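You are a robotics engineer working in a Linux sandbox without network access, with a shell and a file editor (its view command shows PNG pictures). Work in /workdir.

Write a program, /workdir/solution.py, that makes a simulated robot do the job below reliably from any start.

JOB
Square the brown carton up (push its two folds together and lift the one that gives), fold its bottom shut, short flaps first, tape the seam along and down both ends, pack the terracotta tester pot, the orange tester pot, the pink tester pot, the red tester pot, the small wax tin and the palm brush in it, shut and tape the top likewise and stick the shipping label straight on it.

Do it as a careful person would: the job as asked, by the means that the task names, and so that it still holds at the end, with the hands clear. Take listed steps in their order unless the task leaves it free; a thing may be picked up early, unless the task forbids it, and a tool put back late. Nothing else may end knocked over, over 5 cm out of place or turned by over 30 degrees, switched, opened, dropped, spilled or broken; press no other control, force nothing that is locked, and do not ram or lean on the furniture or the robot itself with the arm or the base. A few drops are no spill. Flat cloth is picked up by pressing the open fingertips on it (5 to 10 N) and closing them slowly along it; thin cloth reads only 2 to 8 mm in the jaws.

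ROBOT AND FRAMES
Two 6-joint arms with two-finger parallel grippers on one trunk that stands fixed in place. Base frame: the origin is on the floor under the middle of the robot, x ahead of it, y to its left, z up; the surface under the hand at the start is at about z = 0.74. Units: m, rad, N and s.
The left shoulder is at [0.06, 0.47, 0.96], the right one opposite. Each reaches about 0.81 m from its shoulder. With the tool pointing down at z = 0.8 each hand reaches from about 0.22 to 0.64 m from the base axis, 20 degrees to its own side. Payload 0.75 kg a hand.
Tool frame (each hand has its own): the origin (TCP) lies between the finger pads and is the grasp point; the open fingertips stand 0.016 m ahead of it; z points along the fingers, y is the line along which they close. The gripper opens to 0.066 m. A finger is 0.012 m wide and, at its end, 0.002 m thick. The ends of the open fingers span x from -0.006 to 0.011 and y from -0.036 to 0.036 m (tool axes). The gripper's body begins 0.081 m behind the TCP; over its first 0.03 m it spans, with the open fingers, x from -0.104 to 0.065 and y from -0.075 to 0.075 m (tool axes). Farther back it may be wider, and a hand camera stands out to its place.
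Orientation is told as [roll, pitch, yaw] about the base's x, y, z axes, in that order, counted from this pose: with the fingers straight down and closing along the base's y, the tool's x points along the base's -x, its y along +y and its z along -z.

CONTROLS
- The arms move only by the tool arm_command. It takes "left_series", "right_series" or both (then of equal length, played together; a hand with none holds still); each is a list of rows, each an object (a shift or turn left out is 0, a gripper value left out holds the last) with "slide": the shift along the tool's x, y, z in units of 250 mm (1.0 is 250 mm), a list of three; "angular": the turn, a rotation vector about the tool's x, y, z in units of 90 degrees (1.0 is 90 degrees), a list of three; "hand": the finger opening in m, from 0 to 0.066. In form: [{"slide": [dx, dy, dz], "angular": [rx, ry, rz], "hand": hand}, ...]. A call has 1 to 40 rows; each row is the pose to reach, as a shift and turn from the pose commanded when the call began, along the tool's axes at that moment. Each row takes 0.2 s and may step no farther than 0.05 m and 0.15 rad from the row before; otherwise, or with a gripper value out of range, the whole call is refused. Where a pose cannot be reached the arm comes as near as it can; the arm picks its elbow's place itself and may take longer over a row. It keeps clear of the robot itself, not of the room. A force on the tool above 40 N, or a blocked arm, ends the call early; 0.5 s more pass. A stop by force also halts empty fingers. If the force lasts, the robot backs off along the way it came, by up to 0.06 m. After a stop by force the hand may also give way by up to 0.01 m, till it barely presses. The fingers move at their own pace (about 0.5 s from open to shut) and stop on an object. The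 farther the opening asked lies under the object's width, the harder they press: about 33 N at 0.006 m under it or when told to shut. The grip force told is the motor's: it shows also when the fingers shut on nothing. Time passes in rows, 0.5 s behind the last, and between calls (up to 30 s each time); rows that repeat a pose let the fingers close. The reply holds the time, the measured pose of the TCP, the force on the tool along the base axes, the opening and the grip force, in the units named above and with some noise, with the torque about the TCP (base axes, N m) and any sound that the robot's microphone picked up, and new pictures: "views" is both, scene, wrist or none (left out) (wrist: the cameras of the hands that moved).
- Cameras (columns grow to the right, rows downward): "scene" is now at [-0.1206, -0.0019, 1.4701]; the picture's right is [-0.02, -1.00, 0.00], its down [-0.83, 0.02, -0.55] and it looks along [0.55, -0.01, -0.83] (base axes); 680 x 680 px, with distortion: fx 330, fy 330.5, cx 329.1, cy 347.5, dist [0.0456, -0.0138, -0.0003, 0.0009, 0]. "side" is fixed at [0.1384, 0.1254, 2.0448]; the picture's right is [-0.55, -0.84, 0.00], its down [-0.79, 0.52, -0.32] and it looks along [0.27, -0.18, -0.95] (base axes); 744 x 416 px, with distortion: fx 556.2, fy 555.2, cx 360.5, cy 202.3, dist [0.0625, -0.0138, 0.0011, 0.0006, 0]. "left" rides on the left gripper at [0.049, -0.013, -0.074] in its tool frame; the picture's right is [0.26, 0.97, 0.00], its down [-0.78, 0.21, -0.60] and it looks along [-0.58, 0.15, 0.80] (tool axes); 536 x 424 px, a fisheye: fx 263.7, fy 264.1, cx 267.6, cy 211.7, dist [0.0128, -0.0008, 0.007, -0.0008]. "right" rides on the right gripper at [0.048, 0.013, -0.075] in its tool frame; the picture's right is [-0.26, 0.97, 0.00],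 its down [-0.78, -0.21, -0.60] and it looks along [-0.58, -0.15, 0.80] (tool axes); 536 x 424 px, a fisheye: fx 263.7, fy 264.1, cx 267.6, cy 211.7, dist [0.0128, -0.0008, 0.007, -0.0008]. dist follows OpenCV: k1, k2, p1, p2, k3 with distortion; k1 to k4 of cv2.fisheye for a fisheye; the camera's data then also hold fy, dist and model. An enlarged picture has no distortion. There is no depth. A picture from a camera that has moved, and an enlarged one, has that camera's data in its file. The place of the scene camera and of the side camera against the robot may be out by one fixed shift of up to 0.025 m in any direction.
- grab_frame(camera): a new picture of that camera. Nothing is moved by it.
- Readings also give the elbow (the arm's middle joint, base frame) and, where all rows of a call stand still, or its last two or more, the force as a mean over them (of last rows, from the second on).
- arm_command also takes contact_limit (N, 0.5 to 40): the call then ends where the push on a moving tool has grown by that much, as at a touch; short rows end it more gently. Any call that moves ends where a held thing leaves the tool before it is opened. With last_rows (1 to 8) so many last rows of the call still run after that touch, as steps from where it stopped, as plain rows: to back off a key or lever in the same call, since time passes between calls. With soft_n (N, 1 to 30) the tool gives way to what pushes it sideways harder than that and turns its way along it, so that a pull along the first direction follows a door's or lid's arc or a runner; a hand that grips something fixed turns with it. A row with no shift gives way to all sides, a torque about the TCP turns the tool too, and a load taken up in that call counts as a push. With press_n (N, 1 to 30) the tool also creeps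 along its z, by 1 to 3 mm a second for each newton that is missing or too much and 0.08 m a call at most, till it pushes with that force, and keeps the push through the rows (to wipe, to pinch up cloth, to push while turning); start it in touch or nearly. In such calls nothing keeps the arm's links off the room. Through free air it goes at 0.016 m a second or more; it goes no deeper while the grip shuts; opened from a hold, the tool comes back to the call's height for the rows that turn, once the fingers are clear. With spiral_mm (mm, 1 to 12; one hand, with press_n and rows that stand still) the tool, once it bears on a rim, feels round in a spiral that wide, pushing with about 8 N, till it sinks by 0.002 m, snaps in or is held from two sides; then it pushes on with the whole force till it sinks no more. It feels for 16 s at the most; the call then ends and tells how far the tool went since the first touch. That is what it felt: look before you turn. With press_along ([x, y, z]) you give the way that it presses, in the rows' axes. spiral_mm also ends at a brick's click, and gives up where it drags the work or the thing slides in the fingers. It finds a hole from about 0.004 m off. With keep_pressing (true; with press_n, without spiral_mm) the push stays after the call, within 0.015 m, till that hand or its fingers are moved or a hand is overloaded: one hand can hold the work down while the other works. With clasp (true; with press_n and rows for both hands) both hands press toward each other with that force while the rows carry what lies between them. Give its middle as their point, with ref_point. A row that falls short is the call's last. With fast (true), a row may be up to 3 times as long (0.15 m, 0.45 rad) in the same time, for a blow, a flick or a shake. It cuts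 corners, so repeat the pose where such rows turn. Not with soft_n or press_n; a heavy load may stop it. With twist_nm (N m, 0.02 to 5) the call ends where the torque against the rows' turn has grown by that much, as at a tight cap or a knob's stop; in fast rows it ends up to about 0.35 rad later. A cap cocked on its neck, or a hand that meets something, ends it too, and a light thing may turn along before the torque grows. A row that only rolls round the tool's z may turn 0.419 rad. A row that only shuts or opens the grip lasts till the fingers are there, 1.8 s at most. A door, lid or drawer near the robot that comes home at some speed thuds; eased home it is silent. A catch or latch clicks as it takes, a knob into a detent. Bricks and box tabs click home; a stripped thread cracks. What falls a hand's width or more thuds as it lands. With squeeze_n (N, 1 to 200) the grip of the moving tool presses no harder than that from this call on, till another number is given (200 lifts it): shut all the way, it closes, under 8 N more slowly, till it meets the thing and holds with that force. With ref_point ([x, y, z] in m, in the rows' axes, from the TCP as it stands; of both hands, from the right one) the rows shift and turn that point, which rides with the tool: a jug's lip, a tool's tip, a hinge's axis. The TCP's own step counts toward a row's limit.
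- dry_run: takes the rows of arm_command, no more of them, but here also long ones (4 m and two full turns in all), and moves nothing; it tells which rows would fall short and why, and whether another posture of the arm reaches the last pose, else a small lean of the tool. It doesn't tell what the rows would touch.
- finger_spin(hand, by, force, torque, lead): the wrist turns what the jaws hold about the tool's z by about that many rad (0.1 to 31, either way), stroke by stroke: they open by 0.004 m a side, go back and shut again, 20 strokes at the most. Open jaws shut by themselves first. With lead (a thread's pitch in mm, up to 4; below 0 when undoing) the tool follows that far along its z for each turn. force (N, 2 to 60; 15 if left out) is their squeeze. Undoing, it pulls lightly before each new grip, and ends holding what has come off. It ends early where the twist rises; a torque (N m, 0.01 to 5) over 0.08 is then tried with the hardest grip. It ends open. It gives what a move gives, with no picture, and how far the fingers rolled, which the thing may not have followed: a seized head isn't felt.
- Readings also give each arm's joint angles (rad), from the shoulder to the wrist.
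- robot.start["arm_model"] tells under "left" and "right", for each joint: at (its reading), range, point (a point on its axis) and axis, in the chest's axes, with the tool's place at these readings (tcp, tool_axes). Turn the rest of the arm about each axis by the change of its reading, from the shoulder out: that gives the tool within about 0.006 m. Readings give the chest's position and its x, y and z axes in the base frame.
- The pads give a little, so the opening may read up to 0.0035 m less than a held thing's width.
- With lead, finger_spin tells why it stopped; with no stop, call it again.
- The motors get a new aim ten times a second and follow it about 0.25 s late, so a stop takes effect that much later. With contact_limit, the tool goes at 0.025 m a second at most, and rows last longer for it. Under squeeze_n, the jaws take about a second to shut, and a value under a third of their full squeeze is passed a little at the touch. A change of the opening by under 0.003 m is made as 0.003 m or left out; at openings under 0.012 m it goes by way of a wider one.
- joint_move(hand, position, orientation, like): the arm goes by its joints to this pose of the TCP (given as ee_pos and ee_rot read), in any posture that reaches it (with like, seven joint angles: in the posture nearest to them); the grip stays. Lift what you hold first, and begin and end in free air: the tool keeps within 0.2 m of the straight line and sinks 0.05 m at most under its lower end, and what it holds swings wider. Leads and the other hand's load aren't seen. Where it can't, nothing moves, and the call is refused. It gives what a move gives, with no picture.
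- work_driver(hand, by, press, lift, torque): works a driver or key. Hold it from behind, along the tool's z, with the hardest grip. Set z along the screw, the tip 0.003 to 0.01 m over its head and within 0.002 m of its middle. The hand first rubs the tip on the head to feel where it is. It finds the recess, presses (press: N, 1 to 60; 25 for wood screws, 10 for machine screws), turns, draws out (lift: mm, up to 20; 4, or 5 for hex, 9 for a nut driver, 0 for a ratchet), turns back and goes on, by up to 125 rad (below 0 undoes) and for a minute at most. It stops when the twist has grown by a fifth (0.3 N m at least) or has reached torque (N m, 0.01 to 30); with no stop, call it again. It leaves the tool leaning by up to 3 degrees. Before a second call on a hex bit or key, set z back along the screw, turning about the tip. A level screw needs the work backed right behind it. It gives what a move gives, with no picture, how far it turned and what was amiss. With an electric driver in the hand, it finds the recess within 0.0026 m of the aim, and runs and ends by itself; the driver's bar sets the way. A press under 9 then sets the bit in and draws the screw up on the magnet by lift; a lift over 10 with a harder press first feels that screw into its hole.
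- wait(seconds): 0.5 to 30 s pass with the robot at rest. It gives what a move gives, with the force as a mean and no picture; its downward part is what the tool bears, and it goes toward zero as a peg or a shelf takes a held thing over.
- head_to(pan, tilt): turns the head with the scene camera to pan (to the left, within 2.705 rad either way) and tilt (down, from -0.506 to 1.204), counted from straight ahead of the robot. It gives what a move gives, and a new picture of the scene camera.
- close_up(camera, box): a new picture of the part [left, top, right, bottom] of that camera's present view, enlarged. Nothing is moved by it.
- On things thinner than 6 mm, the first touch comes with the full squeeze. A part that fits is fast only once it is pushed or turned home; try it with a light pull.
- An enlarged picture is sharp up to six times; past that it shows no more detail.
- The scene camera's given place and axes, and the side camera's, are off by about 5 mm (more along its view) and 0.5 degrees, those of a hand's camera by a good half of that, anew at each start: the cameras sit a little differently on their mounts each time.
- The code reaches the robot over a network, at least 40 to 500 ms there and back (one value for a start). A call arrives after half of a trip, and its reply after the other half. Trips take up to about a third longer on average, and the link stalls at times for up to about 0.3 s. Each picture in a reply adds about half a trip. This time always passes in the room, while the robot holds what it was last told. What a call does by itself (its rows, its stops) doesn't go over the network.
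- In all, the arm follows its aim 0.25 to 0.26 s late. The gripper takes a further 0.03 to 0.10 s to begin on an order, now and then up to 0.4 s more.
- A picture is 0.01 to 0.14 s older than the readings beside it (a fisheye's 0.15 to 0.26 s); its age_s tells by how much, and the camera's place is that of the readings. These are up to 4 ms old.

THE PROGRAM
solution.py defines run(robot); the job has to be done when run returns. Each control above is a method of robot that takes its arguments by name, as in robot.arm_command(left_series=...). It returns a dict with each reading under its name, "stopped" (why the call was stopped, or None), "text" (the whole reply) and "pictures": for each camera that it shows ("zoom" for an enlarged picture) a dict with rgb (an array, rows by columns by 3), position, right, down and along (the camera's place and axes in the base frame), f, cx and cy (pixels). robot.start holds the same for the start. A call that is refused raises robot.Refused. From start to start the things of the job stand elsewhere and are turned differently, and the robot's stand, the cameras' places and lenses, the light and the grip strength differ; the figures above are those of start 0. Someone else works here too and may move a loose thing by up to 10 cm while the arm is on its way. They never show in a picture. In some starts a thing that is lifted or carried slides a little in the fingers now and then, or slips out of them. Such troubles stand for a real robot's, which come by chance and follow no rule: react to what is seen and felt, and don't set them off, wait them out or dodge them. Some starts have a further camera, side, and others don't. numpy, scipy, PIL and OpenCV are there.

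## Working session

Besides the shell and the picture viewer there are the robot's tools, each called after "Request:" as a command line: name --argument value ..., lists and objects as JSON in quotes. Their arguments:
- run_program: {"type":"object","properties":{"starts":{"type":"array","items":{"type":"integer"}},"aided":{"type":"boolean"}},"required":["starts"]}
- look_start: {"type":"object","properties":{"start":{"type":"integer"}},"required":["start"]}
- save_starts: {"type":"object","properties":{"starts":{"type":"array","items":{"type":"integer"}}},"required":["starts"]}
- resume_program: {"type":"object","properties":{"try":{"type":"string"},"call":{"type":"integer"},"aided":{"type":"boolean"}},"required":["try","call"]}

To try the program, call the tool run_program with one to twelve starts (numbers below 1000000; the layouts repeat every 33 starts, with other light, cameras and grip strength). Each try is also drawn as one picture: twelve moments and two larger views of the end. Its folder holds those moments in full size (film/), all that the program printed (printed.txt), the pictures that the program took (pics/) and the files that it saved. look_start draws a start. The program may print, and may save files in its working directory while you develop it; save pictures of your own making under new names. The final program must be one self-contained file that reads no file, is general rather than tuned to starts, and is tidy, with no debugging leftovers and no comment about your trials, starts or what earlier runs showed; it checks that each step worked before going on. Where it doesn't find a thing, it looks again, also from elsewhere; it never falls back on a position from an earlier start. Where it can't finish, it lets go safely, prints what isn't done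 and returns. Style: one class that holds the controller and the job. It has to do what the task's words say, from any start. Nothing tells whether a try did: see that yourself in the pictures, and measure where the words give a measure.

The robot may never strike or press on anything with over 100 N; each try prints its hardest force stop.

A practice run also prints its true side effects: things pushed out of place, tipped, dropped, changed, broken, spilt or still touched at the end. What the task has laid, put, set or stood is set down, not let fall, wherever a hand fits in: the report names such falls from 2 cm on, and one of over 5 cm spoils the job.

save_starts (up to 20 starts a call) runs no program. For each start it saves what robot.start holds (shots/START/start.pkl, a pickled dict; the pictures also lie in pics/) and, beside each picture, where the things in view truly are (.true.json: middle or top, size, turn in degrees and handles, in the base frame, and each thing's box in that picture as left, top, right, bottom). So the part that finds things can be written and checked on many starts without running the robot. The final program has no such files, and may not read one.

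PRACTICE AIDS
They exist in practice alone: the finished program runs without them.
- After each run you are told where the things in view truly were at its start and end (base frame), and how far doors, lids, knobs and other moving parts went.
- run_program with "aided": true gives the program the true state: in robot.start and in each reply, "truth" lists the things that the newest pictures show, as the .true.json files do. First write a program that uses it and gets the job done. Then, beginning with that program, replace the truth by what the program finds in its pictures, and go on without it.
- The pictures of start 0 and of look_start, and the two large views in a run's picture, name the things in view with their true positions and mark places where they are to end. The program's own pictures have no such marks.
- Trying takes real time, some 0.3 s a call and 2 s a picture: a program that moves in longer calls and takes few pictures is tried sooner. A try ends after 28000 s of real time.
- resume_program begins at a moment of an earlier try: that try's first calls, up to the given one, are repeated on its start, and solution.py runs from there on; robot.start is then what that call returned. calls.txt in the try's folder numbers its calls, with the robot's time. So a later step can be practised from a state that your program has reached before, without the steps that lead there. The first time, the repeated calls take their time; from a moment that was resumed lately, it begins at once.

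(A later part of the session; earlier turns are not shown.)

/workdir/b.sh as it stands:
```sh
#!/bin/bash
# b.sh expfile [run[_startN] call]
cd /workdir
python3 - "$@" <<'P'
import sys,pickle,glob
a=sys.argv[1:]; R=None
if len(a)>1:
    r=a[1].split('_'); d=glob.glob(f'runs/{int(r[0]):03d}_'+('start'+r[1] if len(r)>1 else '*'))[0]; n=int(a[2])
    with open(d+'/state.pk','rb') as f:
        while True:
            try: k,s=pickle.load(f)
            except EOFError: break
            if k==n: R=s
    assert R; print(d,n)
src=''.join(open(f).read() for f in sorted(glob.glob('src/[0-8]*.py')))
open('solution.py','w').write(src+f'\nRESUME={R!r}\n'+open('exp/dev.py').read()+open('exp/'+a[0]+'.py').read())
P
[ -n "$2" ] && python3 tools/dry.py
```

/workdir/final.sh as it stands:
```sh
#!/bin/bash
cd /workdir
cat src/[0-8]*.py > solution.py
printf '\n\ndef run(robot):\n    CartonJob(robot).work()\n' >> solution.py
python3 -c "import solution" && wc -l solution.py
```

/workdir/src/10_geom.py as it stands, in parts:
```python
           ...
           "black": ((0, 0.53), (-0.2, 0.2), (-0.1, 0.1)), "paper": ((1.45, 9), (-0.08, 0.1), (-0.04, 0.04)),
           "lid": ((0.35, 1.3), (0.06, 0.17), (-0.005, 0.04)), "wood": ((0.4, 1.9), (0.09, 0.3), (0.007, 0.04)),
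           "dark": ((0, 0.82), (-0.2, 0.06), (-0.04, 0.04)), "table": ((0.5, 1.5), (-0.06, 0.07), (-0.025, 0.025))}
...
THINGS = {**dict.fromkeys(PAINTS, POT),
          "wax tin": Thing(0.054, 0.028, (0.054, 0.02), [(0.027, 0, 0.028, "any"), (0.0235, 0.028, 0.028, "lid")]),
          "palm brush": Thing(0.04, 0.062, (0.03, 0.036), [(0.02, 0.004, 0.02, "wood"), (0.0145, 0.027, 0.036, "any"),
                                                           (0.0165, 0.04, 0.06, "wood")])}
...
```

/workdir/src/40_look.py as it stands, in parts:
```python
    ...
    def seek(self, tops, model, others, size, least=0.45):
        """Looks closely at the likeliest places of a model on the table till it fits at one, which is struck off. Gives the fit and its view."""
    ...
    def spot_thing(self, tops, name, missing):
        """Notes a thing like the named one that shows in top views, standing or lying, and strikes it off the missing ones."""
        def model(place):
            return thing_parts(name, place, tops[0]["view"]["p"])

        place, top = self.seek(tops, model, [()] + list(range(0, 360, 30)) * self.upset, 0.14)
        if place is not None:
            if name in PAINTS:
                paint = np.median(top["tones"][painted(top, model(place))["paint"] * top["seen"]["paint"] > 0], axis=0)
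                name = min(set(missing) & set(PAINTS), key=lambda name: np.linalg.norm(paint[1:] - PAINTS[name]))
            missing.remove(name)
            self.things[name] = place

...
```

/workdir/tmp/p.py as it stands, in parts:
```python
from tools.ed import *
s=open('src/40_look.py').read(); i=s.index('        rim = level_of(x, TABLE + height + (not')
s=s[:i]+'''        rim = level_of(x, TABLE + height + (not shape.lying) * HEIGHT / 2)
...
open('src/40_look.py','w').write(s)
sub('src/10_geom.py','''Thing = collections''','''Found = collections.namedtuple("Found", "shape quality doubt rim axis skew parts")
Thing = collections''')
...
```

```bash
cd /workdir && cat > tmp/e.py <<'E'
from tools.ed import *
sub('src/10_geom.py','"lid": ((0.35, 1.3), (0.06, 0.17), (-0.005, 0.04))','"lid": ((0.3, 0.9), (0.04, 0.15), (-0.01, 0.02))')
sub('src/40_look.py','''        place, top = self.seek(tops, model, [()] + list(range(0, 360, 30)) * self.upset, 0.14)
''','''        may_lie = self.upset and THINGS[name].height > THINGS[name].width
        place, top = self.seek(tops, model, [()] + list(range(0, 360, 30)) * may_lie, 0.14)
''')
E
./py tmp/e.py; for s in 13 14; do grep -B4 -A3 "left hand): the held" runs/128_start$s/log.txt | grep -v "@\|seeks" | cut -c1-140; done; grep -B3 -A6 "#125 \[" runs/128_start9/log.txt | grep -v "@\|seeks" | cut -c1-150; cat src/55_flaps.py
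```

```text
  #635 things wax[551,111]e[4,-6] pal[349,-529]e[-4,-1]
#637 t=1098 real=1019 > pick left wax tin 0.035
  #642 confirm [0 0] q 0.67 err [ 3 -6]
   #649 ['stopped in row 1 (left hand): the held thing left the tool; the commanded pose is now the measured one']
#649 t=1114 real=1028 > let_go left
#653 t=1123 real=1033 > let_go right
  #662 box [ 0.395 -0.192  0.843] -58.5 q 83/0 skew 1.6 (0, 0) 90 False err 3 -3 0 0.1 n2
  #101 confirm [1 1] q 0.88 err [ 1 -1]
  #115 lowered to 2 at [470 130]
#121 t=216 real=224 > pick left terracotta pot 0.035
  #126 confirm [1 2] q 0.89 err [ 1 -1]
   #132 ['stopped in row 1 (left hand): the held thing left the tool; the commanded pose is now the measured one']
#132 !! pick: stopped in row 1 (left hand): the held thing left the tool; the commanded pose is now the measured one
#132 t=233 real=235 > let_go left
#136 t=242 real=241 > let_go right
  #141 flat [  0.463  -0.262 -68.348] err 1 -2 0.5
  #114 flat [  0.348  -0.182 -83.044] err -7 1 -0.5
#114 t=246 real=225 > open_carton 0.009
  #119 flat [  0.348  -0.182 -82.934] err -7 2 -0.4
   #125 ['stopped in row 8 (left hand): the force on the tool passed its limit at 42 N (the readings are from after the stop); the commanded pose is n
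#125 !! open_carton: stopped in row 8 (left hand): the force on the tool passed its limit at 42 N (the readings are from after the stop); the commande
#125 t=272 real=249 > let_go left
#129 t=282 real=255 > let_go right
  q  60/18 50/0
  #136 flat [  0.358  -0.177 -81.651] err -8 0 0.3

    # ------------------------------------------------------------------ folding the flaps

    def on_box(self, along, across, up):
        """A point from the middle of the box's rim: toward its right end, toward its far side and upward."""
        return self.rim + along * self.axis + across * np.cross(Z, self.axis) + up * Z

    def on_flap(self, outward, angle, radius, aside=0.0):
        """A point on the outer face of the flap that is hinged toward outward, and the push that folds it."""
        long = abs(outward @ self.axis) < 0.5
        hinge = self.rim + (LONG_HINGE * outward if long else SHORT_HINGE * outward - 0.004 * Z)
        inward = slant(-outward, 90 - angle)
        moment = (1.4 if long else 1.0) * np.interp(angle, (0, 15, 90), (0, 0.17, 0.23))
        return hinge + radius * slant(-outward, 180 - angle) - CARD / 2 * inward + aside, moment / radius * inward

    def fold_short_flaps(self):
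        """Both hands fold a flap each; the right hand's open fingers end holding both down."""
        aside = 0.02 * np.cross(Z, self.axis)

        def left(angle, up=0.0):
            point, push = self.on_flap(-self.axis, angle, 0.068 - max(angle, 0) / 6000, aside)
            return reaching("left", point + (up + 0.003 * sin(angle)) * Z, 72 - max(angle, 0) * 0.09, 0.04, push)

        def right(angle, up=0.0):
            point, push = self.on_flap(self.axis, angle, 0.075, aside)
            R = turn(self.axis, -max(angle, 0) / 14) @ frame(slant(self.axis, max(angle, 0) / 16), -self.axis)
            return tipped(point + OPEN / 2 * R[:, 1] + up * Z, R, OPEN, push)

        self.approach({"left": [left(-20, 0.05), left(-8)], "right": [right(-8, 0.04), right(-8)]})
        self.follow({"left": [left(angle) for angle in (0, 15, 30, 45, 60, 75, 90, 96, 96)],
                     "right": [right(angle) for angle in (0, 15, 30, 45, 58, 68, 76, 85, 96)]}, speed=0.05)
        self.follow({"left": [reaching("left", self.on_box(-0.11, 0.01, 0.025), 63, push=0),
                              reaching("left", self.on_box(-0.17, -0.02, 0.06), 80, 0.03)],
                     "right": [(None, None, None, -5.5 * Z)] * 2})

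    def fold_long_flaps(self):
        """The left hand turns the near flap by its corner, the right hand pushes the far one over it."""
        across, upright = np.cross(Z, self.axis), leaning(bearing(self.axis), 0)

        def left(angle, back=0.0, opening=None, push=None):
            R = turn(self.axis, -angle) @ leaning(bearing(self.axis), 80)
            point = self.on_flap(-across, angle, 0.064, -0.086 * self.axis)[0] + CARD / 2 * R[:, 1]
            return tipped(point - back * R[:, 2], R, opening, push)

        def right(angle, up=0.0):
            point, push = self.on_flap(across, angle, np.interp(angle, (0, 60, 90), (0.073, 0.066, 0.05)), -0.01 * self.axis)
            return tipped(point - OPEN / 2 * across + up * Z, upright, OPEN, push)

        self.follow({"left": [left(0, 0.05, 0.03), left(0)]}, speed=0.1)
        self.grip("left", 0.0)
        self.follow({"left": [left(angle, push=-3 * Z) for angle in (15, 30)]}, speed=0.05)
        self.follow({"left": [left(angle, push=-3 * Z) for angle in (45, 55)]}, speed=0.05)
        self.follow({"right": [(self.aim["right"][0] + 0.02 * Z + 0.008 * across, None, 0.05, 0),
                               tipped(self.on_box(0.02, 0.04, 0.1), leaning(bearing(self.axis) + 90, 0))],
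                     "left": [left(60), left(65)]})
        self.follow({"right": [right(-8, 0.03), right(-8)]})
        for angles in ((0, 15, 30), (45, 60, 68)):
            steps = [right(angle) for angle in angles]
            self.follow({"right": steps, "left": [left(65, push=-3 * Z - step[3] * [1, 1, 0] * 0.7) for step in steps]}, speed=0.05)
        self.follow({"left": [left(65, 0, 0.012, 0), left(65, 0.004), left(65, 0.06)]}, speed=0.08)

    def over_seam(self, along, up, push=None):
        return tipped(self.on_box(along, 0, up), leaning(bearing(self.axis), 0), OPEN, push)

    def press_seam(self):
        self.follow({"right": [self.over_seam(-0.01, 0.002, -12 * Z)]}, speed=0.04)
```

```bash
cd /workdir; ./final.sh && ./b.sh full; cat exp/full.py; python3 -c "import solution"
```

```text
1953 solution.py
def script(b):
    b.work()
```

Request:
run_program --starts '[14,22,4,0,7,8,11,15,16,17,18,19]' --aided true

```text
start 14: the program ran to its end; ended at 884 s after 419 calls; force stops 0; side effects: none; picture: runs/139_start14/film.png
truly, at the start (base frame, m): brown carton middle [0.433, -0.185, 0.742], turned -69.0 degrees; terracotta tester pot middle [0.317, 0.06, 0.766], turned 131.0 degrees; brown carton inside top [0.391, -0.201, 0.823], turned -69.0 degrees; orange tester pot middle [0.292, 0.185, 0.766], turned 35.0 degrees; pink tester pot middle [0.403, -0.006, 0.766], turned -156.0 degrees; red tester pot middle [0.512, 0.069, 0.766], turned 18.0 degrees; small wax tin middle [0.411, 0.082, 0.754], turned -22.0 degrees; palm brush middle [0.325, -0.023, 0.771], turned 12.0 degrees; shipping label middle [0.618, 0.059, 0.815], turned -78.0 degrees; brown carton left bottom flap middle [0.34, -0.188, 0.748],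 turned to 0.0 degrees (shut 90.0, open 0.0); brown carton front bottom flap middle [0.347, -0.217, 0.742], turned to 0.0 degrees (shut 90.0, open 0.0); brown carton left wall middle [0.422, -0.156, 0.748], turned to 2.0 degrees (shut 90.0, open 0.0); brown carton left top flap middle [0.503, -0.125, 0.748], turned to 0.0 degrees (shut 90.0, open 0.0); brown carton front top flap middle [0.518, -0.152, 0.742], turned to 0.0 degrees (shut 90.0, open 0.0); brown carton back bottom flap middle [0.405, -0.367, 0.751], turned to 0.0 degrees (shut 90.0, open 0.0); brown carton back wall middle [0.49, -0.334, 0.751], turned to 178.0 degrees (shut 90.0, open 0.0)
truly, at the end (base frame, m): brown carton middle [0.332, -0.116, 0.871], turned -59.0 degrees; terracotta tester pot middle [0.548, 0.169, 0.766], turned 176.0 degrees; brown carton inside top [0.402, -0.073, 0.916], turned -59.0 degrees; orange tester pot middle [0.292, 0.185, 0.766], turned 35.0 degrees; pink tester pot middle [0.471, 0.132, 0.766], turned -134.0 degrees; red tester pot middle [0.512, 0.069, 0.766], turned 18.0 degrees; small wax tin middle [0.412, 0.088, 0.754], turned -20.0 degrees; palm brush middle [0.349, 0.132, 0.771], turned 16.0 degrees; shipping label middle [0.618, 0.059, 0.815], turned -78.0 degrees; red tape gun middle [0.473, -0.52, 0.769], turned 4.0 degrees; spindle middle [0.365, -0.815, 0.808], turned -90.0 degrees; brown carton right wall middle [0.46, -0.17, 0.871], turned to 89.4 degrees (shut 90.0, open 0.0); spindle middle [0.365, -0.875, 0.808], turned -90.0 degrees; brown carton right bottom flap middle [0.44, -0.135, 0.92], turned to 87.7 degrees (shut 90.0, open 0.0); brown carton left wall middle [0.345, 0.022, 0.871], turned to 89.4 degrees (shut 90.0, open 0.0); brown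 carton front bottom flap middle [0.36, -0.099, 0.947], turned to 52.3 degrees (shut 90.0, open 0.0)
truly, parts that move: brown carton left bottom flap turns from 90 (shut) to 0 (open) degrees: 0 at the start, 0 to 104.7 on the way, 87.7 at the end; brown carton front bottom flap turns from 90 (shut) to 0 (open) degrees: 0 at the start, 0 to 90.3 on the way, 52.3 at the end; brown carton left wall turns from 90 (shut) to 0 (open) degrees: 2 at the start, 2 to 134.9 on the way, 89.4 at the end; brown carton left top flap turns from 90 (shut) to 0 (open) degrees: 0 at the start, 0 to 0.4 on the way, 0.3 at the end; brown carton front top flap turns from 90 (shut) to 0 (open) degrees: 0 at the start, -0.3 to 0.1 on the way, -0.3 at the end; brown carton back bottom flap turns from 90 (shut) to 0 (open) degrees: 0 at the start, 0 to 90.3 on the way, 52.1 at the end; brown carton back wall turns from 90 (shut) to 0 (open) degrees: 178 at the start, 45.1 to 178 on the way, 90.6 at the end; brown carton back top flap turns from 90 (shut) to 0 (open) degrees: 0 at the start, 0 to 1.2 on the way, 1.1 at the end
stopped in row 7 (right hand): the held thing left the tool; the commanded pose is now the measured one; trying again
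the tape didn't take on the box; trying again
the tape didn't take on the box; trying again
Stopped, as the tape didn't take on the box. Not done: taping the bottom; packing; shutting the top; taping the top; labelling.

start 22: the program ran to its end; ended at 1843 s after 1022 calls; force stops 0; side effects: none; picture: runs/139_start22/film.png
truly, at the start (base frame, m): brown carton middle [0.48, -0.005, 0.742], turned -90.0 degrees; terracotta tester pot middle [0.656, 0.117, 0.766], turned 44.0 degrees; brown carton inside top [0.435, -0.005, 0.823], turned -90.0 degrees; orange tester pot middle [0.316, 0.181, 0.766], turned 121.0 degrees; pink tester pot middle [0.449, 0.139, 0.766], turned -119.0 degrees; red tester pot middle [0.467, 0.268, 0.766], turned -69.0 degrees; small wax tin middle [0.548, 0.328, 0.754], turned -126.0 degrees; palm brush middle [0.35, 0.31, 0.771], turned 65.0 degrees; shipping label middle [0.64, 0.225, 0.815], turned -90.0 degrees; brown carton left bottom flap middle [0.393, 0.025, 0.748], turned to 0.0 degrees (shut 90.0, open 0.0); brown carton front bottom flap middle [0.389, -0.005, 0.742], turned to 0.0 degrees (shut 90.0, open 0.0); brown carton left wall middle [0.48, 0.025, 0.748], turned to 2.0 degrees (shut 90.0, open 0.0); brown carton back bottom flap middle [0.389, -0.165, 0.751], turned to 0.0 degrees (shut 90.0, open 0.0); brown carton back wall middle [0.48, -0.165, 0.751], turned to 178.0 degrees (shut 90.0, open 0.0); brown carton left top flap middle [0.567, 0.025, 0.748], turned to 0.0 degrees (shut 90.0, open 0.0); brown carton front top flap middle [0.571, -0.005, 0.742], turned to 0.0 degrees (shut 90.0, open 0.0)
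truly, at the end (base frame, m): brown carton middle [0.5, -0.194, 0.792], turned -69.0 degrees; terracotta tester pot middle [0.46, -0.218, 0.769], turned -61.0 degrees; orange tester pot middle [0.383, -0.245, 0.769], turned -49.0 degrees; pink tester pot middle [0.488, -0.275, 0.773], turned -156.0 degrees; red tester pot middle [0.409, -0.3, 0.773], turned 144.0 degrees; small wax tin middle [0.438, -0.15, 0.761], turned -103.0 degrees; palm brush middle [0.363, -0.179, 0.778], turned -162.0 degrees; shipping label middle [0.64, 0.225, 0.815], turned -90.0 degrees; spindle middle [0.415, -0.665, 0.808], turned -90.0 degrees; spindle middle [0.415, -0.725, 0.808], turned -90.0 degrees; brown carton right top flap middle [0.449, -0.292, 0.839], turned to 90.0 degrees (shut 90.0, open 0.0); brown carton right wall middle [0.465, -0.33, 0.792], turned to 88.2 degrees (shut 90.0, open 0.0); brown carton back top flap middle [0.387, -0.242, 0.843], turned to 90.3 degrees (shut 90.0, open 0.0); brown carton back wall middle [0.349, -0.257, 0.792], turned to 91.8 degrees (shut 90.0, open 0.0); red tape gun middle [0.512, -0.43, 0.769], turned 9.0 degrees; brown carton front top flap middle [0.462, -0.208, 0.843], turned to 90.3 degrees (shut 90.0, open 0.0)
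truly, parts that move: brown carton left bottom flap turns from 90 (shut) to 0 (open) degrees: 0 at the start, 0 to 103.3 on the way, 89.7 at the end; brown carton front bottom flap turns from 90 (shut) to 0 (open) degrees: 0 at the start, -0.3 to 90.3 on the way, 90 at the end; brown carton left wall turns from 90 (shut) to 0 (open) degrees: 2 at the start, 2 to 135 on the way, 88.2 at the end; brown carton back bottom flap turns from 90 (shut) to 0 (open) degrees: 0 at the start, 0 to 90.3 on the way, 90 at the end; brown carton back wall turns from 90 (shut) to 0 (open) degrees: 178 at the start, 45 to 178 on the way, 91.8 at the end; brown carton left top flap turns from 90 (shut) to 0 (open) degrees: 0 at the start, -0.3 to 102.4 on the way, 90 at the end; brown carton front top flap turns from 90 (shut) to 0 (open) degrees: 0 at the start, -0.1 to 90.3 on the way, 90.3 at the end; brown carton right bottom flap turns from 90 (shut) to 0 (open) degrees: -0 at the start, -0 to 101.6 on the way, 89.7 at the end
the left hand can't reach [ 0.466 -0.134  0.885]
the left hand can't reach [ 0.466 -0.132  0.885]
the left hand can't reach [ 0.466 -0.132  0.885]
Stopped, as the tape doesn't lie as it should. Not done: taping the top; labelling.

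start 4: the program ran to its end; ended at 869 s after 374 calls; force stops 0; side effects: none; picture: runs/139_start4/film.png
truly, at the start (base frame, m): terracotta tester pot middle [0.456, 0.105, 0.766], turned -129.0 degrees; brown carton inside top [0.481, -0.133, 0.823], turned -130.0 degrees; orange tester pot middle [0.364, 0.097, 0.766], turned 123.0 degrees; pink tester pot middle [0.471, 0.18, 0.766], turned 92.0 degrees; red tester pot middle [0.384, 0.18, 0.766], turned 179.0 degrees; small wax tin middle [0.573, 0.18, 0.754], turned 83.0 degrees; palm brush middle [0.558, 0.081, 0.771], turned -86.0 degrees; shipping label middle [0.672, 0.127, 0.815], turned -72.0 degrees; brown carton back bottom flap middle [0.343, -0.226, 0.751], turned to 0.0 degrees (shut 90.0, open 0.0); brown carton right bottom flap middle [0.327, -0.252, 0.745], turned to -0.0 degrees (shut 90.0, open 0.0); brown carton front bottom flap middle [0.445, -0.103, 0.742], turned to 0.0 degrees (shut 90.0, open 0.0); brown carton left bottom flap middle [0.467, -0.082, 0.748], turned to 0.0 degrees (shut 90.0, open 0.0); brown carton back wall middle [0.414, -0.285, 0.751], turned to 178.0 degrees (shut 90.0, open 0.0); brown carton left wall middle [0.535, -0.138, 0.748], turned to 2.0 degrees (shut 90.0, open 0.0); brown carton back top flap middle [0.484, -0.343, 0.751], turned to 0.0 degrees (shut 90.0, open 0.0); brown carton front top flap middle [0.586, -0.22, 0.742], turned to 0.0 degrees (shut 90.0, open 0.0)
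truly, at the end (base frame, m): brown carton middle [0.331, -0.111, 0.871], turned -57.0 degrees; terracotta tester pot middle [0.456, 0.105, 0.766], turned -129.0 degrees; brown carton inside top [0.399, -0.067, 0.916], turned -57.0 degrees; orange tester pot middle [0.364, 0.097, 0.766], turned 123.0 degrees; pink tester pot middle [0.471, 0.18, 0.766], turned 92.0 degrees; red tester pot middle [0.384, 0.18, 0.766], turned 179.0 degrees; small wax tin middle [0.573, 0.18, 0.754], turned 83.0 degrees; palm brush middle [0.558, 0.081, 0.771], turned -86.0 degrees; shipping label middle [0.672, 0.127, 0.815], turned -72.0 degrees; spindle middle [0.415, -0.765, 0.808], turned -90.0 degrees; red tape gun middle [0.545, -0.52, 0.769], turned 8.0 degrees; spindle middle [0.415, -0.825, 0.808], turned -90.0 degrees; brown carton left wall middle [0.339, 0.026, 0.871], turned to 89.2 degrees (shut 90.0, open 0.0); brown carton right wall middle [0.461, -0.162, 0.871], turned to 89.2 degrees (shut 90.0, open 0.0); brown carton right bottom flap middle [0.439, -0.127, 0.92], turned to 87.8 degrees (shut 90.0, open 0.0); brown carton front bottom flap middle [0.358, -0.094, 0.947], turned to 52.4 degrees (shut 90.0, open 0.0)
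truly, parts that move: brown carton back bottom flap turns from 90 (shut) to 0 (open) degrees: 0 at the start, 0 to 90.3 on the way, 52.2 at the end; brown carton right bottom flap turns from 90 (shut) to 0 (open) degrees: -0 at the start, -0 to 101.7 on the way, 87.8 at the end; brown carton front bottom flap turns from 90 (shut) to 0 (open) degrees: 0 at the start, -0.4 to 90.3 on the way, 52.4 at the end; brown carton left bottom flap turns from 90 (shut) to 0 (open) degrees: 0 at the start, 0 to 103.7 on the way, 87.8 at the end; brown carton back wall turns from 90 (shut) to 0 (open) degrees: 178 at the start, 45 to 178 on the way, 90.8 at the end; brown carton left wall turns from 90 (shut) to 0 (open) degrees: 2 at the start, 2 to 135 on the way, 89.2 at the end; brown carton back top flap turns from 90 (shut) to 0 (open) degrees: 0 at the start, 0 to 1 on the way, 1 at the end; brown carton front top flap turns from 90 (shut) to 0 (open) degrees: 0 at the start, 0 to 0.2 on the way, 0.2 at the end
stopped in row 9 (right hand): the held thing left the tool; the commanded pose is now the measured one; trying again
the tape didn't take on the box; trying again
the tape didn't take on the box; trying again
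Stopped, as the tape didn't take on the box. Not done: taping the bottom; packing; shutting the top; taping the top; labelling.

start 0: the program ran to its end; ended at 1926 s after 988 calls; force stops 0; side effects: none; picture: runs/139_start0/film.png
truly, at the start (base frame, m): terracotta tester pot middle [0.328, -0.081, 0.766], turned -155.0 degrees; brown carton inside top [0.508, -0.178, 0.823], turned -100.0 degrees; orange tester pot middle [0.449, 0.143, 0.766], turned 113.0 degrees; pink tester pot middle [0.291, -0.003, 0.766], turned -177.0 degrees; red tester pot middle [0.373, 0.012, 0.766], turned 157.0 degrees; small wax tin middle [0.462, 0.035, 0.754], turned -81.0 degrees; palm brush middle [0.319, -0.188, 0.771], turned 37.0 degrees; shipping label middle [0.61, 0.033, 0.815], turned -78.0 degrees; brown carton back bottom flap middle [0.435, -0.327, 0.751], turned to 0.0 degrees (shut 90.0, open 0.0); brown carton left bottom flap middle [0.471, -0.141, 0.748], turned to 0.0 degrees (shut 90.0, open 0.0); brown carton front bottom flap middle [0.462, -0.17, 0.742], turned to 0.0 degrees (shut 90.0, open 0.0); brown carton right bottom flap middle [0.433, -0.357, 0.745], turned to -0.0 degrees (shut 90.0, open 0.0); label feeder middle [0.636, 0.038, 0.777], turned -78.0 degrees; brown carton back wall middle [0.525, -0.343, 0.751], turned to 178.0 degrees (shut 90.0, open 0.0); brown carton left wall middle [0.557, -0.156, 0.748], turned to 2.0 degrees (shut 90.0, open 0.0); brown carton back top flap middle [0.615, -0.358, 0.751], turned to 0.0 degrees (shut 90.0, open 0.0)
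truly, at the end (base frame, m): brown carton middle [0.465, -0.144, 0.792], turned -59.0 degrees; terracotta tester pot middle [0.437, -0.174, 0.769], turned 175.0 degrees; brown carton inside top [0.395, -0.187, 0.748], turned -59.0 degrees; orange tester pot middle [0.357, -0.22, 0.769], turned -134.0 degrees; pink tester pot middle [0.467, -0.224, 0.773], turned 110.0 degrees; red tester pot middle [0.397, -0.263, 0.773], turned -7.0 degrees; small wax tin middle [0.393, -0.107, 0.761], turned -78.0 degrees; palm brush middle [0.329, -0.156, 0.778], turned 128.0 degrees; shipping label middle [0.372, -0.205, 0.845], turned -151.0 degrees; red tape gun middle [0.471, -0.548, 0.769], turned -9.0 degrees; brown carton right top flap middle [0.432, -0.25, 0.839], turned to 89.9 degrees (shut 90.0, open 0.0); brown carton back top flap middle [0.362, -0.212, 0.843], turned to 90.2 degrees (shut 90.0, open 0.0); brown carton back wall middle [0.327, -0.233, 0.792], turned to 91.7 degrees (shut 90.0, open 0.0); brown carton right wall middle [0.454, -0.284, 0.792], turned to 88.3 degrees (shut 90.0, open 0.0); spindle middle [0.365, -0.865, 0.808], turned -90.0 degrees; brown carton back bottom flap middle [0.362, -0.212, 0.742], turned to 90.0 degrees (shut 90.0, open 0.0)
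truly, parts that move: brown carton back bottom flap turns from 90 (shut) to 0 (open) degrees: 0 at the start, 0 to 90.3 on the way, 90 at the end; brown carton left bottom flap turns from 90 (shut) to 0 (open) degrees: 0 at the start, 0 to 104.8 on the way, 89.7 at the end; brown carton front bottom flap turns from 90 (shut) to 0 (open) degrees: 0 at the start, 0 to 90.3 on the way, 90 at the end; brown carton right bottom flap turns from 90 (shut) to 0 (open) degrees: -0 at the start, -0 to 100.4 on the way, 89.7 at the end; brown carton back wall turns from 90 (shut) to 0 (open) degrees: 178 at the start, 45 to 178 on the way, 91.7 at the end; brown carton left wall turns from 90 (shut) to 0 (open) degrees: 2 at the start, 2 to 135 on the way, 88.3 at the end; brown carton back top flap turns from 90 (shut) to 0 (open) degrees: 0 at the start, 0 to 90.3 on the way, 90.2 at the end; brown carton left top flap turns from 90 (shut) to 0 (open) degrees: 0 at the start, -0.4 to 103.5 on the way, 89.9 at the end
stopped in row 2 (left hand): the held thing left the tool; the commanded pose is now the measured one; trying again
stopped in row 2 (right hand): the held thing left the tool; the commanded pose is now the measured one; trying again
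The carton is packed, taped and labelled.

start 7: the program ran to its end; ended at 1552 s after 802 calls; force stops 0; side effects: none; picture: runs/139_start7/film.png
truly, at the start (base frame, m): terracotta tester pot middle [0.268, 0.125, 0.766], turned 96.0 degrees; brown carton inside top [0.473, -0.133, 0.823], turned -97.0 degrees; orange tester pot middle [0.289, -0.007, 0.766], turned -87.0 degrees; pink tester pot middle [0.41, 0.068, 0.766], turned 176.0 degrees; red tester pot middle [0.351, 0.138, 0.766], turned -22.0 degrees; small wax tin middle [0.434, 0.146, 0.754], turned -66.0 degrees; palm brush middle [0.316, -0.151, 0.771], turned -176.0 degrees; shipping label middle [0.601, 0.082, 0.815], turned -93.0 degrees; brown carton left bottom flap middle [0.434, -0.098, 0.748], turned to 0.0 degrees (shut 90.0, open 0.0); brown carton front bottom flap middle [0.427, -0.127, 0.742], turned to 0.0 degrees (shut 90.0, open 0.0); brown carton back bottom flap middle [0.408, -0.286, 0.751], turned to 0.0 degrees (shut 90.0, open 0.0); brown carton left wall middle [0.521, -0.108, 0.748], turned to 2.0 degrees (shut 90.0, open 0.0); brown carton back wall middle [0.498, -0.297, 0.751], turned to 178.0 degrees (shut 90.0, open 0.0); label feeder middle [0.627, 0.081, 0.777], turned -93.0 degrees; brown carton left top flap middle [0.608, -0.118, 0.748], turned to 0.0 degrees (shut 90.0, open 0.0); brown carton front top flap middle [0.608, -0.149, 0.742], turned to 0.0 degrees (shut 90.0, open 0.0)
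truly, at the end (base frame, m): brown carton middle [0.468, -0.149, 0.792], turned -60.0 degrees; terracotta tester pot middle [0.437, -0.177, 0.769], turned 18.0 degrees; orange tester pot middle [0.365, -0.223, 0.769], turned 12.0 degrees; pink tester pot middle [0.468, -0.227, 0.773], turned 106.0 degrees; red tester pot middle [0.4, -0.266, 0.773], turned -177.0 degrees; small wax tin middle [0.402, -0.116, 0.761], turned -46.0 degrees; palm brush middle [0.339, -0.161, 0.778], turned -173.0 degrees; shipping label middle [0.37, -0.208, 0.845], turned -148.0 degrees; red tape gun middle [0.457, -0.613, 0.769], turned 12.0 degrees; brown carton right top flap middle [0.434, -0.254, 0.839], turned to 89.9 degrees (shut 90.0, open 0.0); brown carton back top flap middle [0.364, -0.214, 0.843], turned to 90.2 degrees (shut 90.0, open 0.0); brown carton back wall middle [0.329, -0.235, 0.792], turned to 91.5 degrees (shut 90.0, open 0.0); brown carton right wall middle [0.455, -0.288, 0.792], turned to 88.5 degrees (shut 90.0, open 0.0); spindle middle [0.365, -0.815, 0.808], turned -90.0 degrees; spindle middle [0.365, -0.875, 0.808], turned -90.0 degrees; brown carton back bottom flap middle [0.364, -0.214, 0.742], turned to 90.0 degrees (shut 90.0, open 0.0)
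truly, parts that move: brown carton left bottom flap turns from 90 (shut) to 0 (open) degrees: 0 at the start, 0 to 105.8 on the way, 89.7 at the end; brown carton front bottom flap turns from 90 (shut) to 0 (open) degrees: 0 at the start, -0.3 to 90.3 on the way, 90 at the end; brown carton back bottom flap turns from 90 (shut) to 0 (open) degrees: 0 at the start, 0 to 90.3 on the way, 90 at the end; brown carton left wall turns from 90 (shut) to 0 (open) degrees: 2 at the start, 2 to 134 on the way, 88.5 at the end; brown carton back wall turns from 90 (shut) to 0 (open) degrees: 178 at the start, 46 to 178 on the way, 91.5 at the end; brown carton left top flap turns from 90 (shut) to 0 (open) degrees: 0 at the start, 0 to 102.6 on the way, 89.9 at the end; brown carton front top flap turns from 90 (shut) to 0 (open) degrees: 0 at the start, -0.6 to 90.3 on the way, 90.2 at the end; brown carton back top flap turns from 90 (shut) to 0 (open) degrees: 0 at the start, 0 to 90.3 on the way, 90.2 at the end
The carton is packed, taped and labelled.

start 8: the program ran to its end; ended at 1553 s after 889 calls; force stops 0; side effects: none; picture: runs/139_start8/film.png
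truly, at the start (base frame, m): brown carton middle [0.423, -0.178, 0.742], turned -87.0 degrees; terracotta tester pot middle [0.357, -0.014, 0.766], turned -96.0 degrees; brown carton inside top [0.379, -0.18, 0.823], turned -87.0 degrees; orange tester pot middle [0.559, 0.05, 0.766], turned -17.0 degrees; pink tester pot middle [0.353, 0.068, 0.766], turned 140.0 degrees; red tester pot middle [0.44, -0.002, 0.766], turned -51.0 degrees; small wax tin middle [0.604, -0.041, 0.754], turned 137.0 degrees; palm brush middle [0.394, 0.152, 0.771], turned -111.0 degrees; shipping label middle [0.662, 0.103, 0.815], turned -77.0 degrees; brown carton left bottom flap middle [0.334, -0.153, 0.748], turned to 0.0 degrees (shut 90.0, open 0.0); brown carton front bottom flap middle [0.332, -0.183, 0.742], turned to 0.0 degrees (shut 90.0, open 0.0); brown carton left wall middle [0.421, -0.148, 0.748], turned to 2.0 degrees (shut 90.0, open 0.0); brown carton back bottom flap middle [0.342, -0.343, 0.751], turned to 0.0 degrees (shut 90.0, open 0.0); brown carton left top flap middle [0.509, -0.143, 0.748], turned to 0.0 degrees (shut 90.0, open 0.0); brown carton back wall middle [0.433, -0.337, 0.751], turned to 178.0 degrees (shut 90.0, open 0.0); brown carton front top flap middle [0.514, -0.172, 0.742], turned to 0.0 degrees (shut 90.0, open 0.0)
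truly, at the end (base frame, m): brown carton middle [0.468, -0.151, 0.792], turned -59.0 degrees; terracotta tester pot middle [0.442, -0.179, 0.769], turned -103.0 degrees; brown carton inside top [0.398, -0.193, 0.748], turned -59.0 degrees; orange tester pot middle [0.362, -0.223, 0.769], turned 95.0 degrees; pink tester pot middle [0.466, -0.226, 0.773], turned 50.0 degrees; red tester pot middle [0.403, -0.265, 0.773], turned 153.0 degrees; small wax tin middle [0.395, -0.113, 0.761], turned 143.0 degrees; palm brush middle [0.328, -0.162, 0.778], turned 3.0 degrees; shipping label middle [0.366, -0.215, 0.845], turned -149.0 degrees; red tape gun middle [0.484, -0.517, 0.769], turned 11.0 degrees; brown carton right top flap middle [0.435, -0.257, 0.839], turned to 89.9 degrees (shut 90.0, open 0.0); brown carton back top flap middle [0.366, -0.219, 0.843], turned to 90.2 degrees (shut 90.0, open 0.0); brown carton back wall middle [0.331, -0.24, 0.792], turned to 92.0 degrees (shut 90.0, open 0.0); brown carton right wall middle [0.457, -0.291, 0.792], turned to 88.0 degrees (shut 90.0, open 0.0); spindle middle [0.415, -0.815, 0.808], turned -90.0 degrees; brown carton back bottom flap middle [0.366, -0.219, 0.742], turned to 90.0 degrees (shut 90.0, open 0.0)
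truly, parts that move: brown carton left bottom flap turns from 90 (shut) to 0 (open) degrees: 0 at the start, 0 to 107.2 on the way, 89.7 at the end; brown carton front bottom flap turns from 90 (shut) to 0 (open) degrees: 0 at the start, -0.8 to 90.3 on the way, 90 at the end; brown carton left wall turns from 90 (shut) to 0 (open) degrees: 2 at the start, 2 to 134.9 on the way, 88 at the end; brown carton back bottom flap turns from 90 (shut) to 0 (open) degrees: 0 at the start, -0.2 to 90.3 on the way, 90 at the end; brown carton left top flap turns from 90 (shut) to 0 (open) degrees: 0 at the start, -1.7 to 104.7 on the way, 89.9 at the end; brown carton back wall turns from 90 (shut) to 0 (open) degrees: 178 at the start, 45.1 to 178 on the way, 92 at the end; brown carton front top flap turns from 90 (shut) to 0 (open) degrees: 0 at the start, 0 to 90.3 on the way, 90.2 at the end; brown carton back top flap turns from 90 (shut) to 0 (open) degrees: 0 at the start, -0.9 to 90.3 on the way, 90.2 at the end
The carton is packed, taped and labelled.

start 11: the program ran to its end; ended at 1659 s after 859 calls; force stops 0; side effects: none; picture: runs/139_start11/film.png
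truly, at the start (base frame, m): brown carton middle [0.43, -0.155, 0.742], turned -90.0 degrees; terracotta tester pot middle [0.287, 0.023, 0.766], turned -173.0 degrees; brown carton inside top [0.385, -0.155, 0.823], turned -90.0 degrees; orange tester pot middle [0.375, 0.084, 0.766], turned -106.0 degrees; pink tester pot middle [0.312, 0.179, 0.766], turned -93.0 degrees; red tester pot middle [0.478, 0.029, 0.766], turned -67.0 degrees; small wax tin middle [0.36, 0.007, 0.754], turned -111.0 degrees; palm brush middle [0.536, 0.181, 0.771], turned 161.0 degrees; shipping label middle [0.59, 0.075, 0.815], turned -90.0 degrees; brown carton left wall middle [0.43, -0.125, 0.748], turned to 2.0 degrees (shut 90.0, open 0.0); brown carton left bottom flap middle [0.343, -0.125, 0.748], turned to 0.0 degrees (shut 90.0, open 0.0); brown carton front bottom flap middle [0.339, -0.155, 0.742], turned to 0.0 degrees (shut 90.0, open 0.0); brown carton back wall middle [0.43, -0.315, 0.751], turned to 178.0 degrees (shut 90.0, open 0.0); brown carton back bottom flap middle [0.339, -0.315, 0.751], turned to 0.0 degrees (shut 90.0, open 0.0); brown carton left top flap middle [0.517, -0.125, 0.748], turned to 0.0 degrees (shut 90.0, open 0.0); brown carton front top flap middle [0.521, -0.155, 0.742], turned to 0.0 degrees (shut 90.0, open 0.0)
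truly, at the end (base frame, m): brown carton middle [0.467, -0.144, 0.792], turned -59.0 degrees; terracotta tester pot middle [0.442, -0.172, 0.769], turned 146.0 degrees; brown carton inside top [0.397, -0.186, 0.748], turned -59.0 degrees; orange tester pot middle [0.363, -0.212, 0.769], turned 33.0 degrees; pink tester pot middle [0.467, -0.221, 0.773], turned -156.0 degrees; red tester pot middle [0.401, -0.264, 0.773], turned 140.0 degrees; small wax tin middle [0.402, -0.111, 0.761], turned -162.0 degrees; palm brush middle [0.334, -0.155, 0.778], turned -77.0 degrees; shipping label middle [0.371, -0.204, 0.845], turned -147.0 degrees; red tape gun middle [0.47, -0.566, 0.769], turned 11.0 degrees; brown carton right top flap middle [0.434, -0.25, 0.839], turned to 89.9 degrees (shut 90.0, open 0.0); brown carton back top flap middle [0.365, -0.212, 0.843], turned to 90.2 degrees (shut 90.0, open 0.0); brown carton back wall middle [0.33, -0.233, 0.792], turned to 92.1 degrees (shut 90.0, open 0.0); brown carton right wall middle [0.456, -0.285, 0.792], turned to 87.9 degrees (shut 90.0, open 0.0); spindle middle [0.365, -0.815, 0.808], turned -90.0 degrees; brown carton back bottom flap middle [0.365, -0.212, 0.742], turned to 90.0 degrees (shut 90.0, open 0.0)
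truly, parts that move: brown carton left wall turns from 90 (shut) to 0 (open) degrees: 2 at the start, 2 to 134.4 on the way, 87.9 at the end; brown carton left bottom flap turns from 90 (shut) to 0 (open) degrees: 0 at the start, 0 to 105.2 on the way, 89.7 at the end; brown carton front bottom flap turns from 90 (shut) to 0 (open) degrees: 0 at the start, 0 to 90.3 on the way, 90 at the end; brown carton back wall turns from 90 (shut) to 0 (open) degrees: 178 at the start, 45.6 to 178 on the way, 92.1 at the end; brown carton back bottom flap turns from 90 (shut) to 0 (open) degrees: 0 at the start, 0 to 90.3 on the way, 90 at the end; brown carton left top flap turns from 90 (shut) to 0 (open) degrees: 0 at the start, 0 to 101.2 on the way, 89.9 at the end; brown carton front top flap turns from 90 (shut) to 0 (open) degrees: 0 at the start, -0.5 to 90.3 on the way, 90.2 at the end; brown carton back top flap turns from 90 (shut) to 0 (open) degrees: 0 at the start, 0 to 90.3 on the way, 90.2 at the end
The carton is packed, taped and labelled.

start 15: the program ran to its end; ended at 1584 s after 837 calls; force stops 0; side effects: none; picture: runs/139_start15/film.png
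truly, at the start (base frame, m): brown carton middle [0.41, -0.064, 0.742], turned -84.0 degrees; terracotta tester pot middle [0.459, 0.24, 0.766], turned -100.0 degrees; brown carton inside top [0.366, -0.068, 0.823], turned -84.0 degrees; orange tester pot middle [0.356, 0.135, 0.766], turned 143.0 degrees; pink tester pot middle [0.456, 0.143, 0.766], turned -168.0 degrees; red tester pot middle [0.375, 0.229, 0.766], turned -15.0 degrees; small wax tin middle [0.554, 0.262, 0.754], turned -87.0 degrees; palm brush middle [0.521, 0.109, 0.771], turned -6.0 degrees; shipping label middle [0.658, 0.173, 0.815], turned -71.0 degrees; brown carton left bottom flap middle [0.32, -0.043, 0.748], turned to 0.0 degrees (shut 90.0, open 0.0); brown carton front bottom flap middle [0.32, -0.073, 0.742], turned to 0.0 degrees (shut 90.0, open 0.0); brown carton left wall middle [0.407, -0.034, 0.748], turned to 2.0 degrees (shut 90.0, open 0.0); brown carton back bottom flap middle [0.336, -0.232, 0.751], turned to 0.0 degrees (shut 90.0, open 0.0); brown carton back wall middle [0.427, -0.223, 0.751], turned to 178.0 degrees (shut 90.0, open 0.0); brown carton left top flap middle [0.494, -0.025, 0.748], turned to 0.0 degrees (shut 90.0, open 0.0); brown carton front top flap middle [0.501, -0.054, 0.742], turned to 0.0 degrees (shut 90.0, open 0.0)
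truly, at the end (base frame, m): brown carton middle [0.465, -0.146, 0.792], turned -58.0 degrees; terracotta tester pot middle [0.432, -0.173, 0.769], turned -168.0 degrees; brown carton inside top [0.396, -0.189, 0.748], turned -58.0 degrees; orange tester pot middle [0.358, -0.223, 0.769], turned -92.0 degrees; pink tester pot middle [0.468, -0.221, 0.773], turned 99.0 degrees; red tester pot middle [0.4, -0.268, 0.773], turned 156.0 degrees; small wax tin middle [0.392, -0.116, 0.761], turned -112.0 degrees; palm brush middle [0.323, -0.161, 0.778], turned 80.0 degrees; shipping label middle [0.369, -0.208, 0.845], turned -149.0 degrees; spindle middle [0.415, -0.715, 0.808], turned -90.0 degrees; spindle middle [0.415, -0.775, 0.808], turned -90.0 degrees; brown carton right top flap middle [0.434, -0.252, 0.839], turned to 89.9 degrees (shut 90.0, open 0.0); brown carton back top flap middle [0.363, -0.215, 0.843], turned to 90.2 degrees (shut 90.0, open 0.0); brown carton back wall middle [0.329, -0.237, 0.792], turned to 91.8 degrees (shut 90.0, open 0.0); brown carton right wall middle [0.456, -0.286, 0.792], turned to 88.2 degrees (shut 90.0, open 0.0); red tape gun middle [0.54, -0.509, 0.769], turned 0.0 degrees
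truly, parts that move: brown carton left bottom flap turns from 90 (shut) to 0 (open) degrees: 0 at the start, 0 to 103.7 on the way, 89.7 at the end; brown carton front bottom flap turns from 90 (shut) to 0 (open) degrees: 0 at the start, -0.7 to 90.3 on the way, 90 at the end; brown carton left wall turns from 90 (shut) to 0 (open) degrees: 2 at the start, 2 to 135 on the way, 88.2 at the end; brown carton back bottom flap turns from 90 (shut) to 0 (open) degrees: 0 at the start, -0.2 to 90.3 on the way, 90 at the end; brown carton back wall turns from 90 (shut) to 0 (open) degrees: 178 at the start, 45 to 178 on the way, 91.8 at the end; brown carton left top flap turns from 90 (shut) to 0 (open) degrees: 0 at the start, 0 to 100.4 on the way, 89.9 at the end; brown carton front top flap turns from 90 (shut) to 0 (open) degrees: 0 at the start, -0.6 to 90.3 on the way, 90.2 at the end; brown carton right bottom flap turns from 90 (shut) to 0 (open) degrees: -0 at the start, -0 to 100.8 on the way, 89.7 at the end
The carton is packed, taped and labelled.

start 16: the program ran to its end; ended at 1555 s after 847 calls; force stops 0; side effects: none; picture: runs/139_start16/film.png
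truly, at the start (base frame, m): brown carton middle [0.398, -0.125, 0.742], turned -74.0 degrees; terracotta tester pot middle [0.309, 0.129, 0.766], turned -76.0 degrees; brown carton inside top [0.355, -0.137, 0.823], turned -74.0 degrees; orange tester pot middle [0.506, 0.112, 0.766], turned 78.0 degrees; pink tester pot middle [0.391, 0.119, 0.766], turned -142.0 degrees; red tester pot middle [0.332, 0.234, 0.766], turned 32.0 degrees; small wax tin middle [0.428, 0.23, 0.754], turned 101.0 degrees; palm brush middle [0.584, -0.025, 0.771], turned -161.0 degrees; shipping label middle [0.641, 0.161, 0.815], turned -75.0 degrees; brown carton left bottom flap middle [0.305, -0.12, 0.748], turned to 0.0 degrees (shut 90.0, open 0.0); brown carton left wall middle [0.39, -0.096, 0.748], turned to 2.0 degrees (shut 90.0, open 0.0); brown carton front bottom flap middle [0.31, -0.15, 0.742], turned to 0.0 degrees (shut 90.0, open 0.0); brown carton left top flap middle [0.474, -0.073, 0.748], turned to 0.0 degrees (shut 90.0, open 0.0); brown carton front top flap middle [0.486, -0.101, 0.742], turned to 0.0 degrees (shut 90.0, open 0.0); brown carton back bottom flap middle [0.353, -0.304, 0.751], turned to 0.0 degrees (shut 90.0, open 0.0); brown carton back wall middle [0.441, -0.279, 0.751], turned to 178.0 degrees (shut 90.0, open 0.0)
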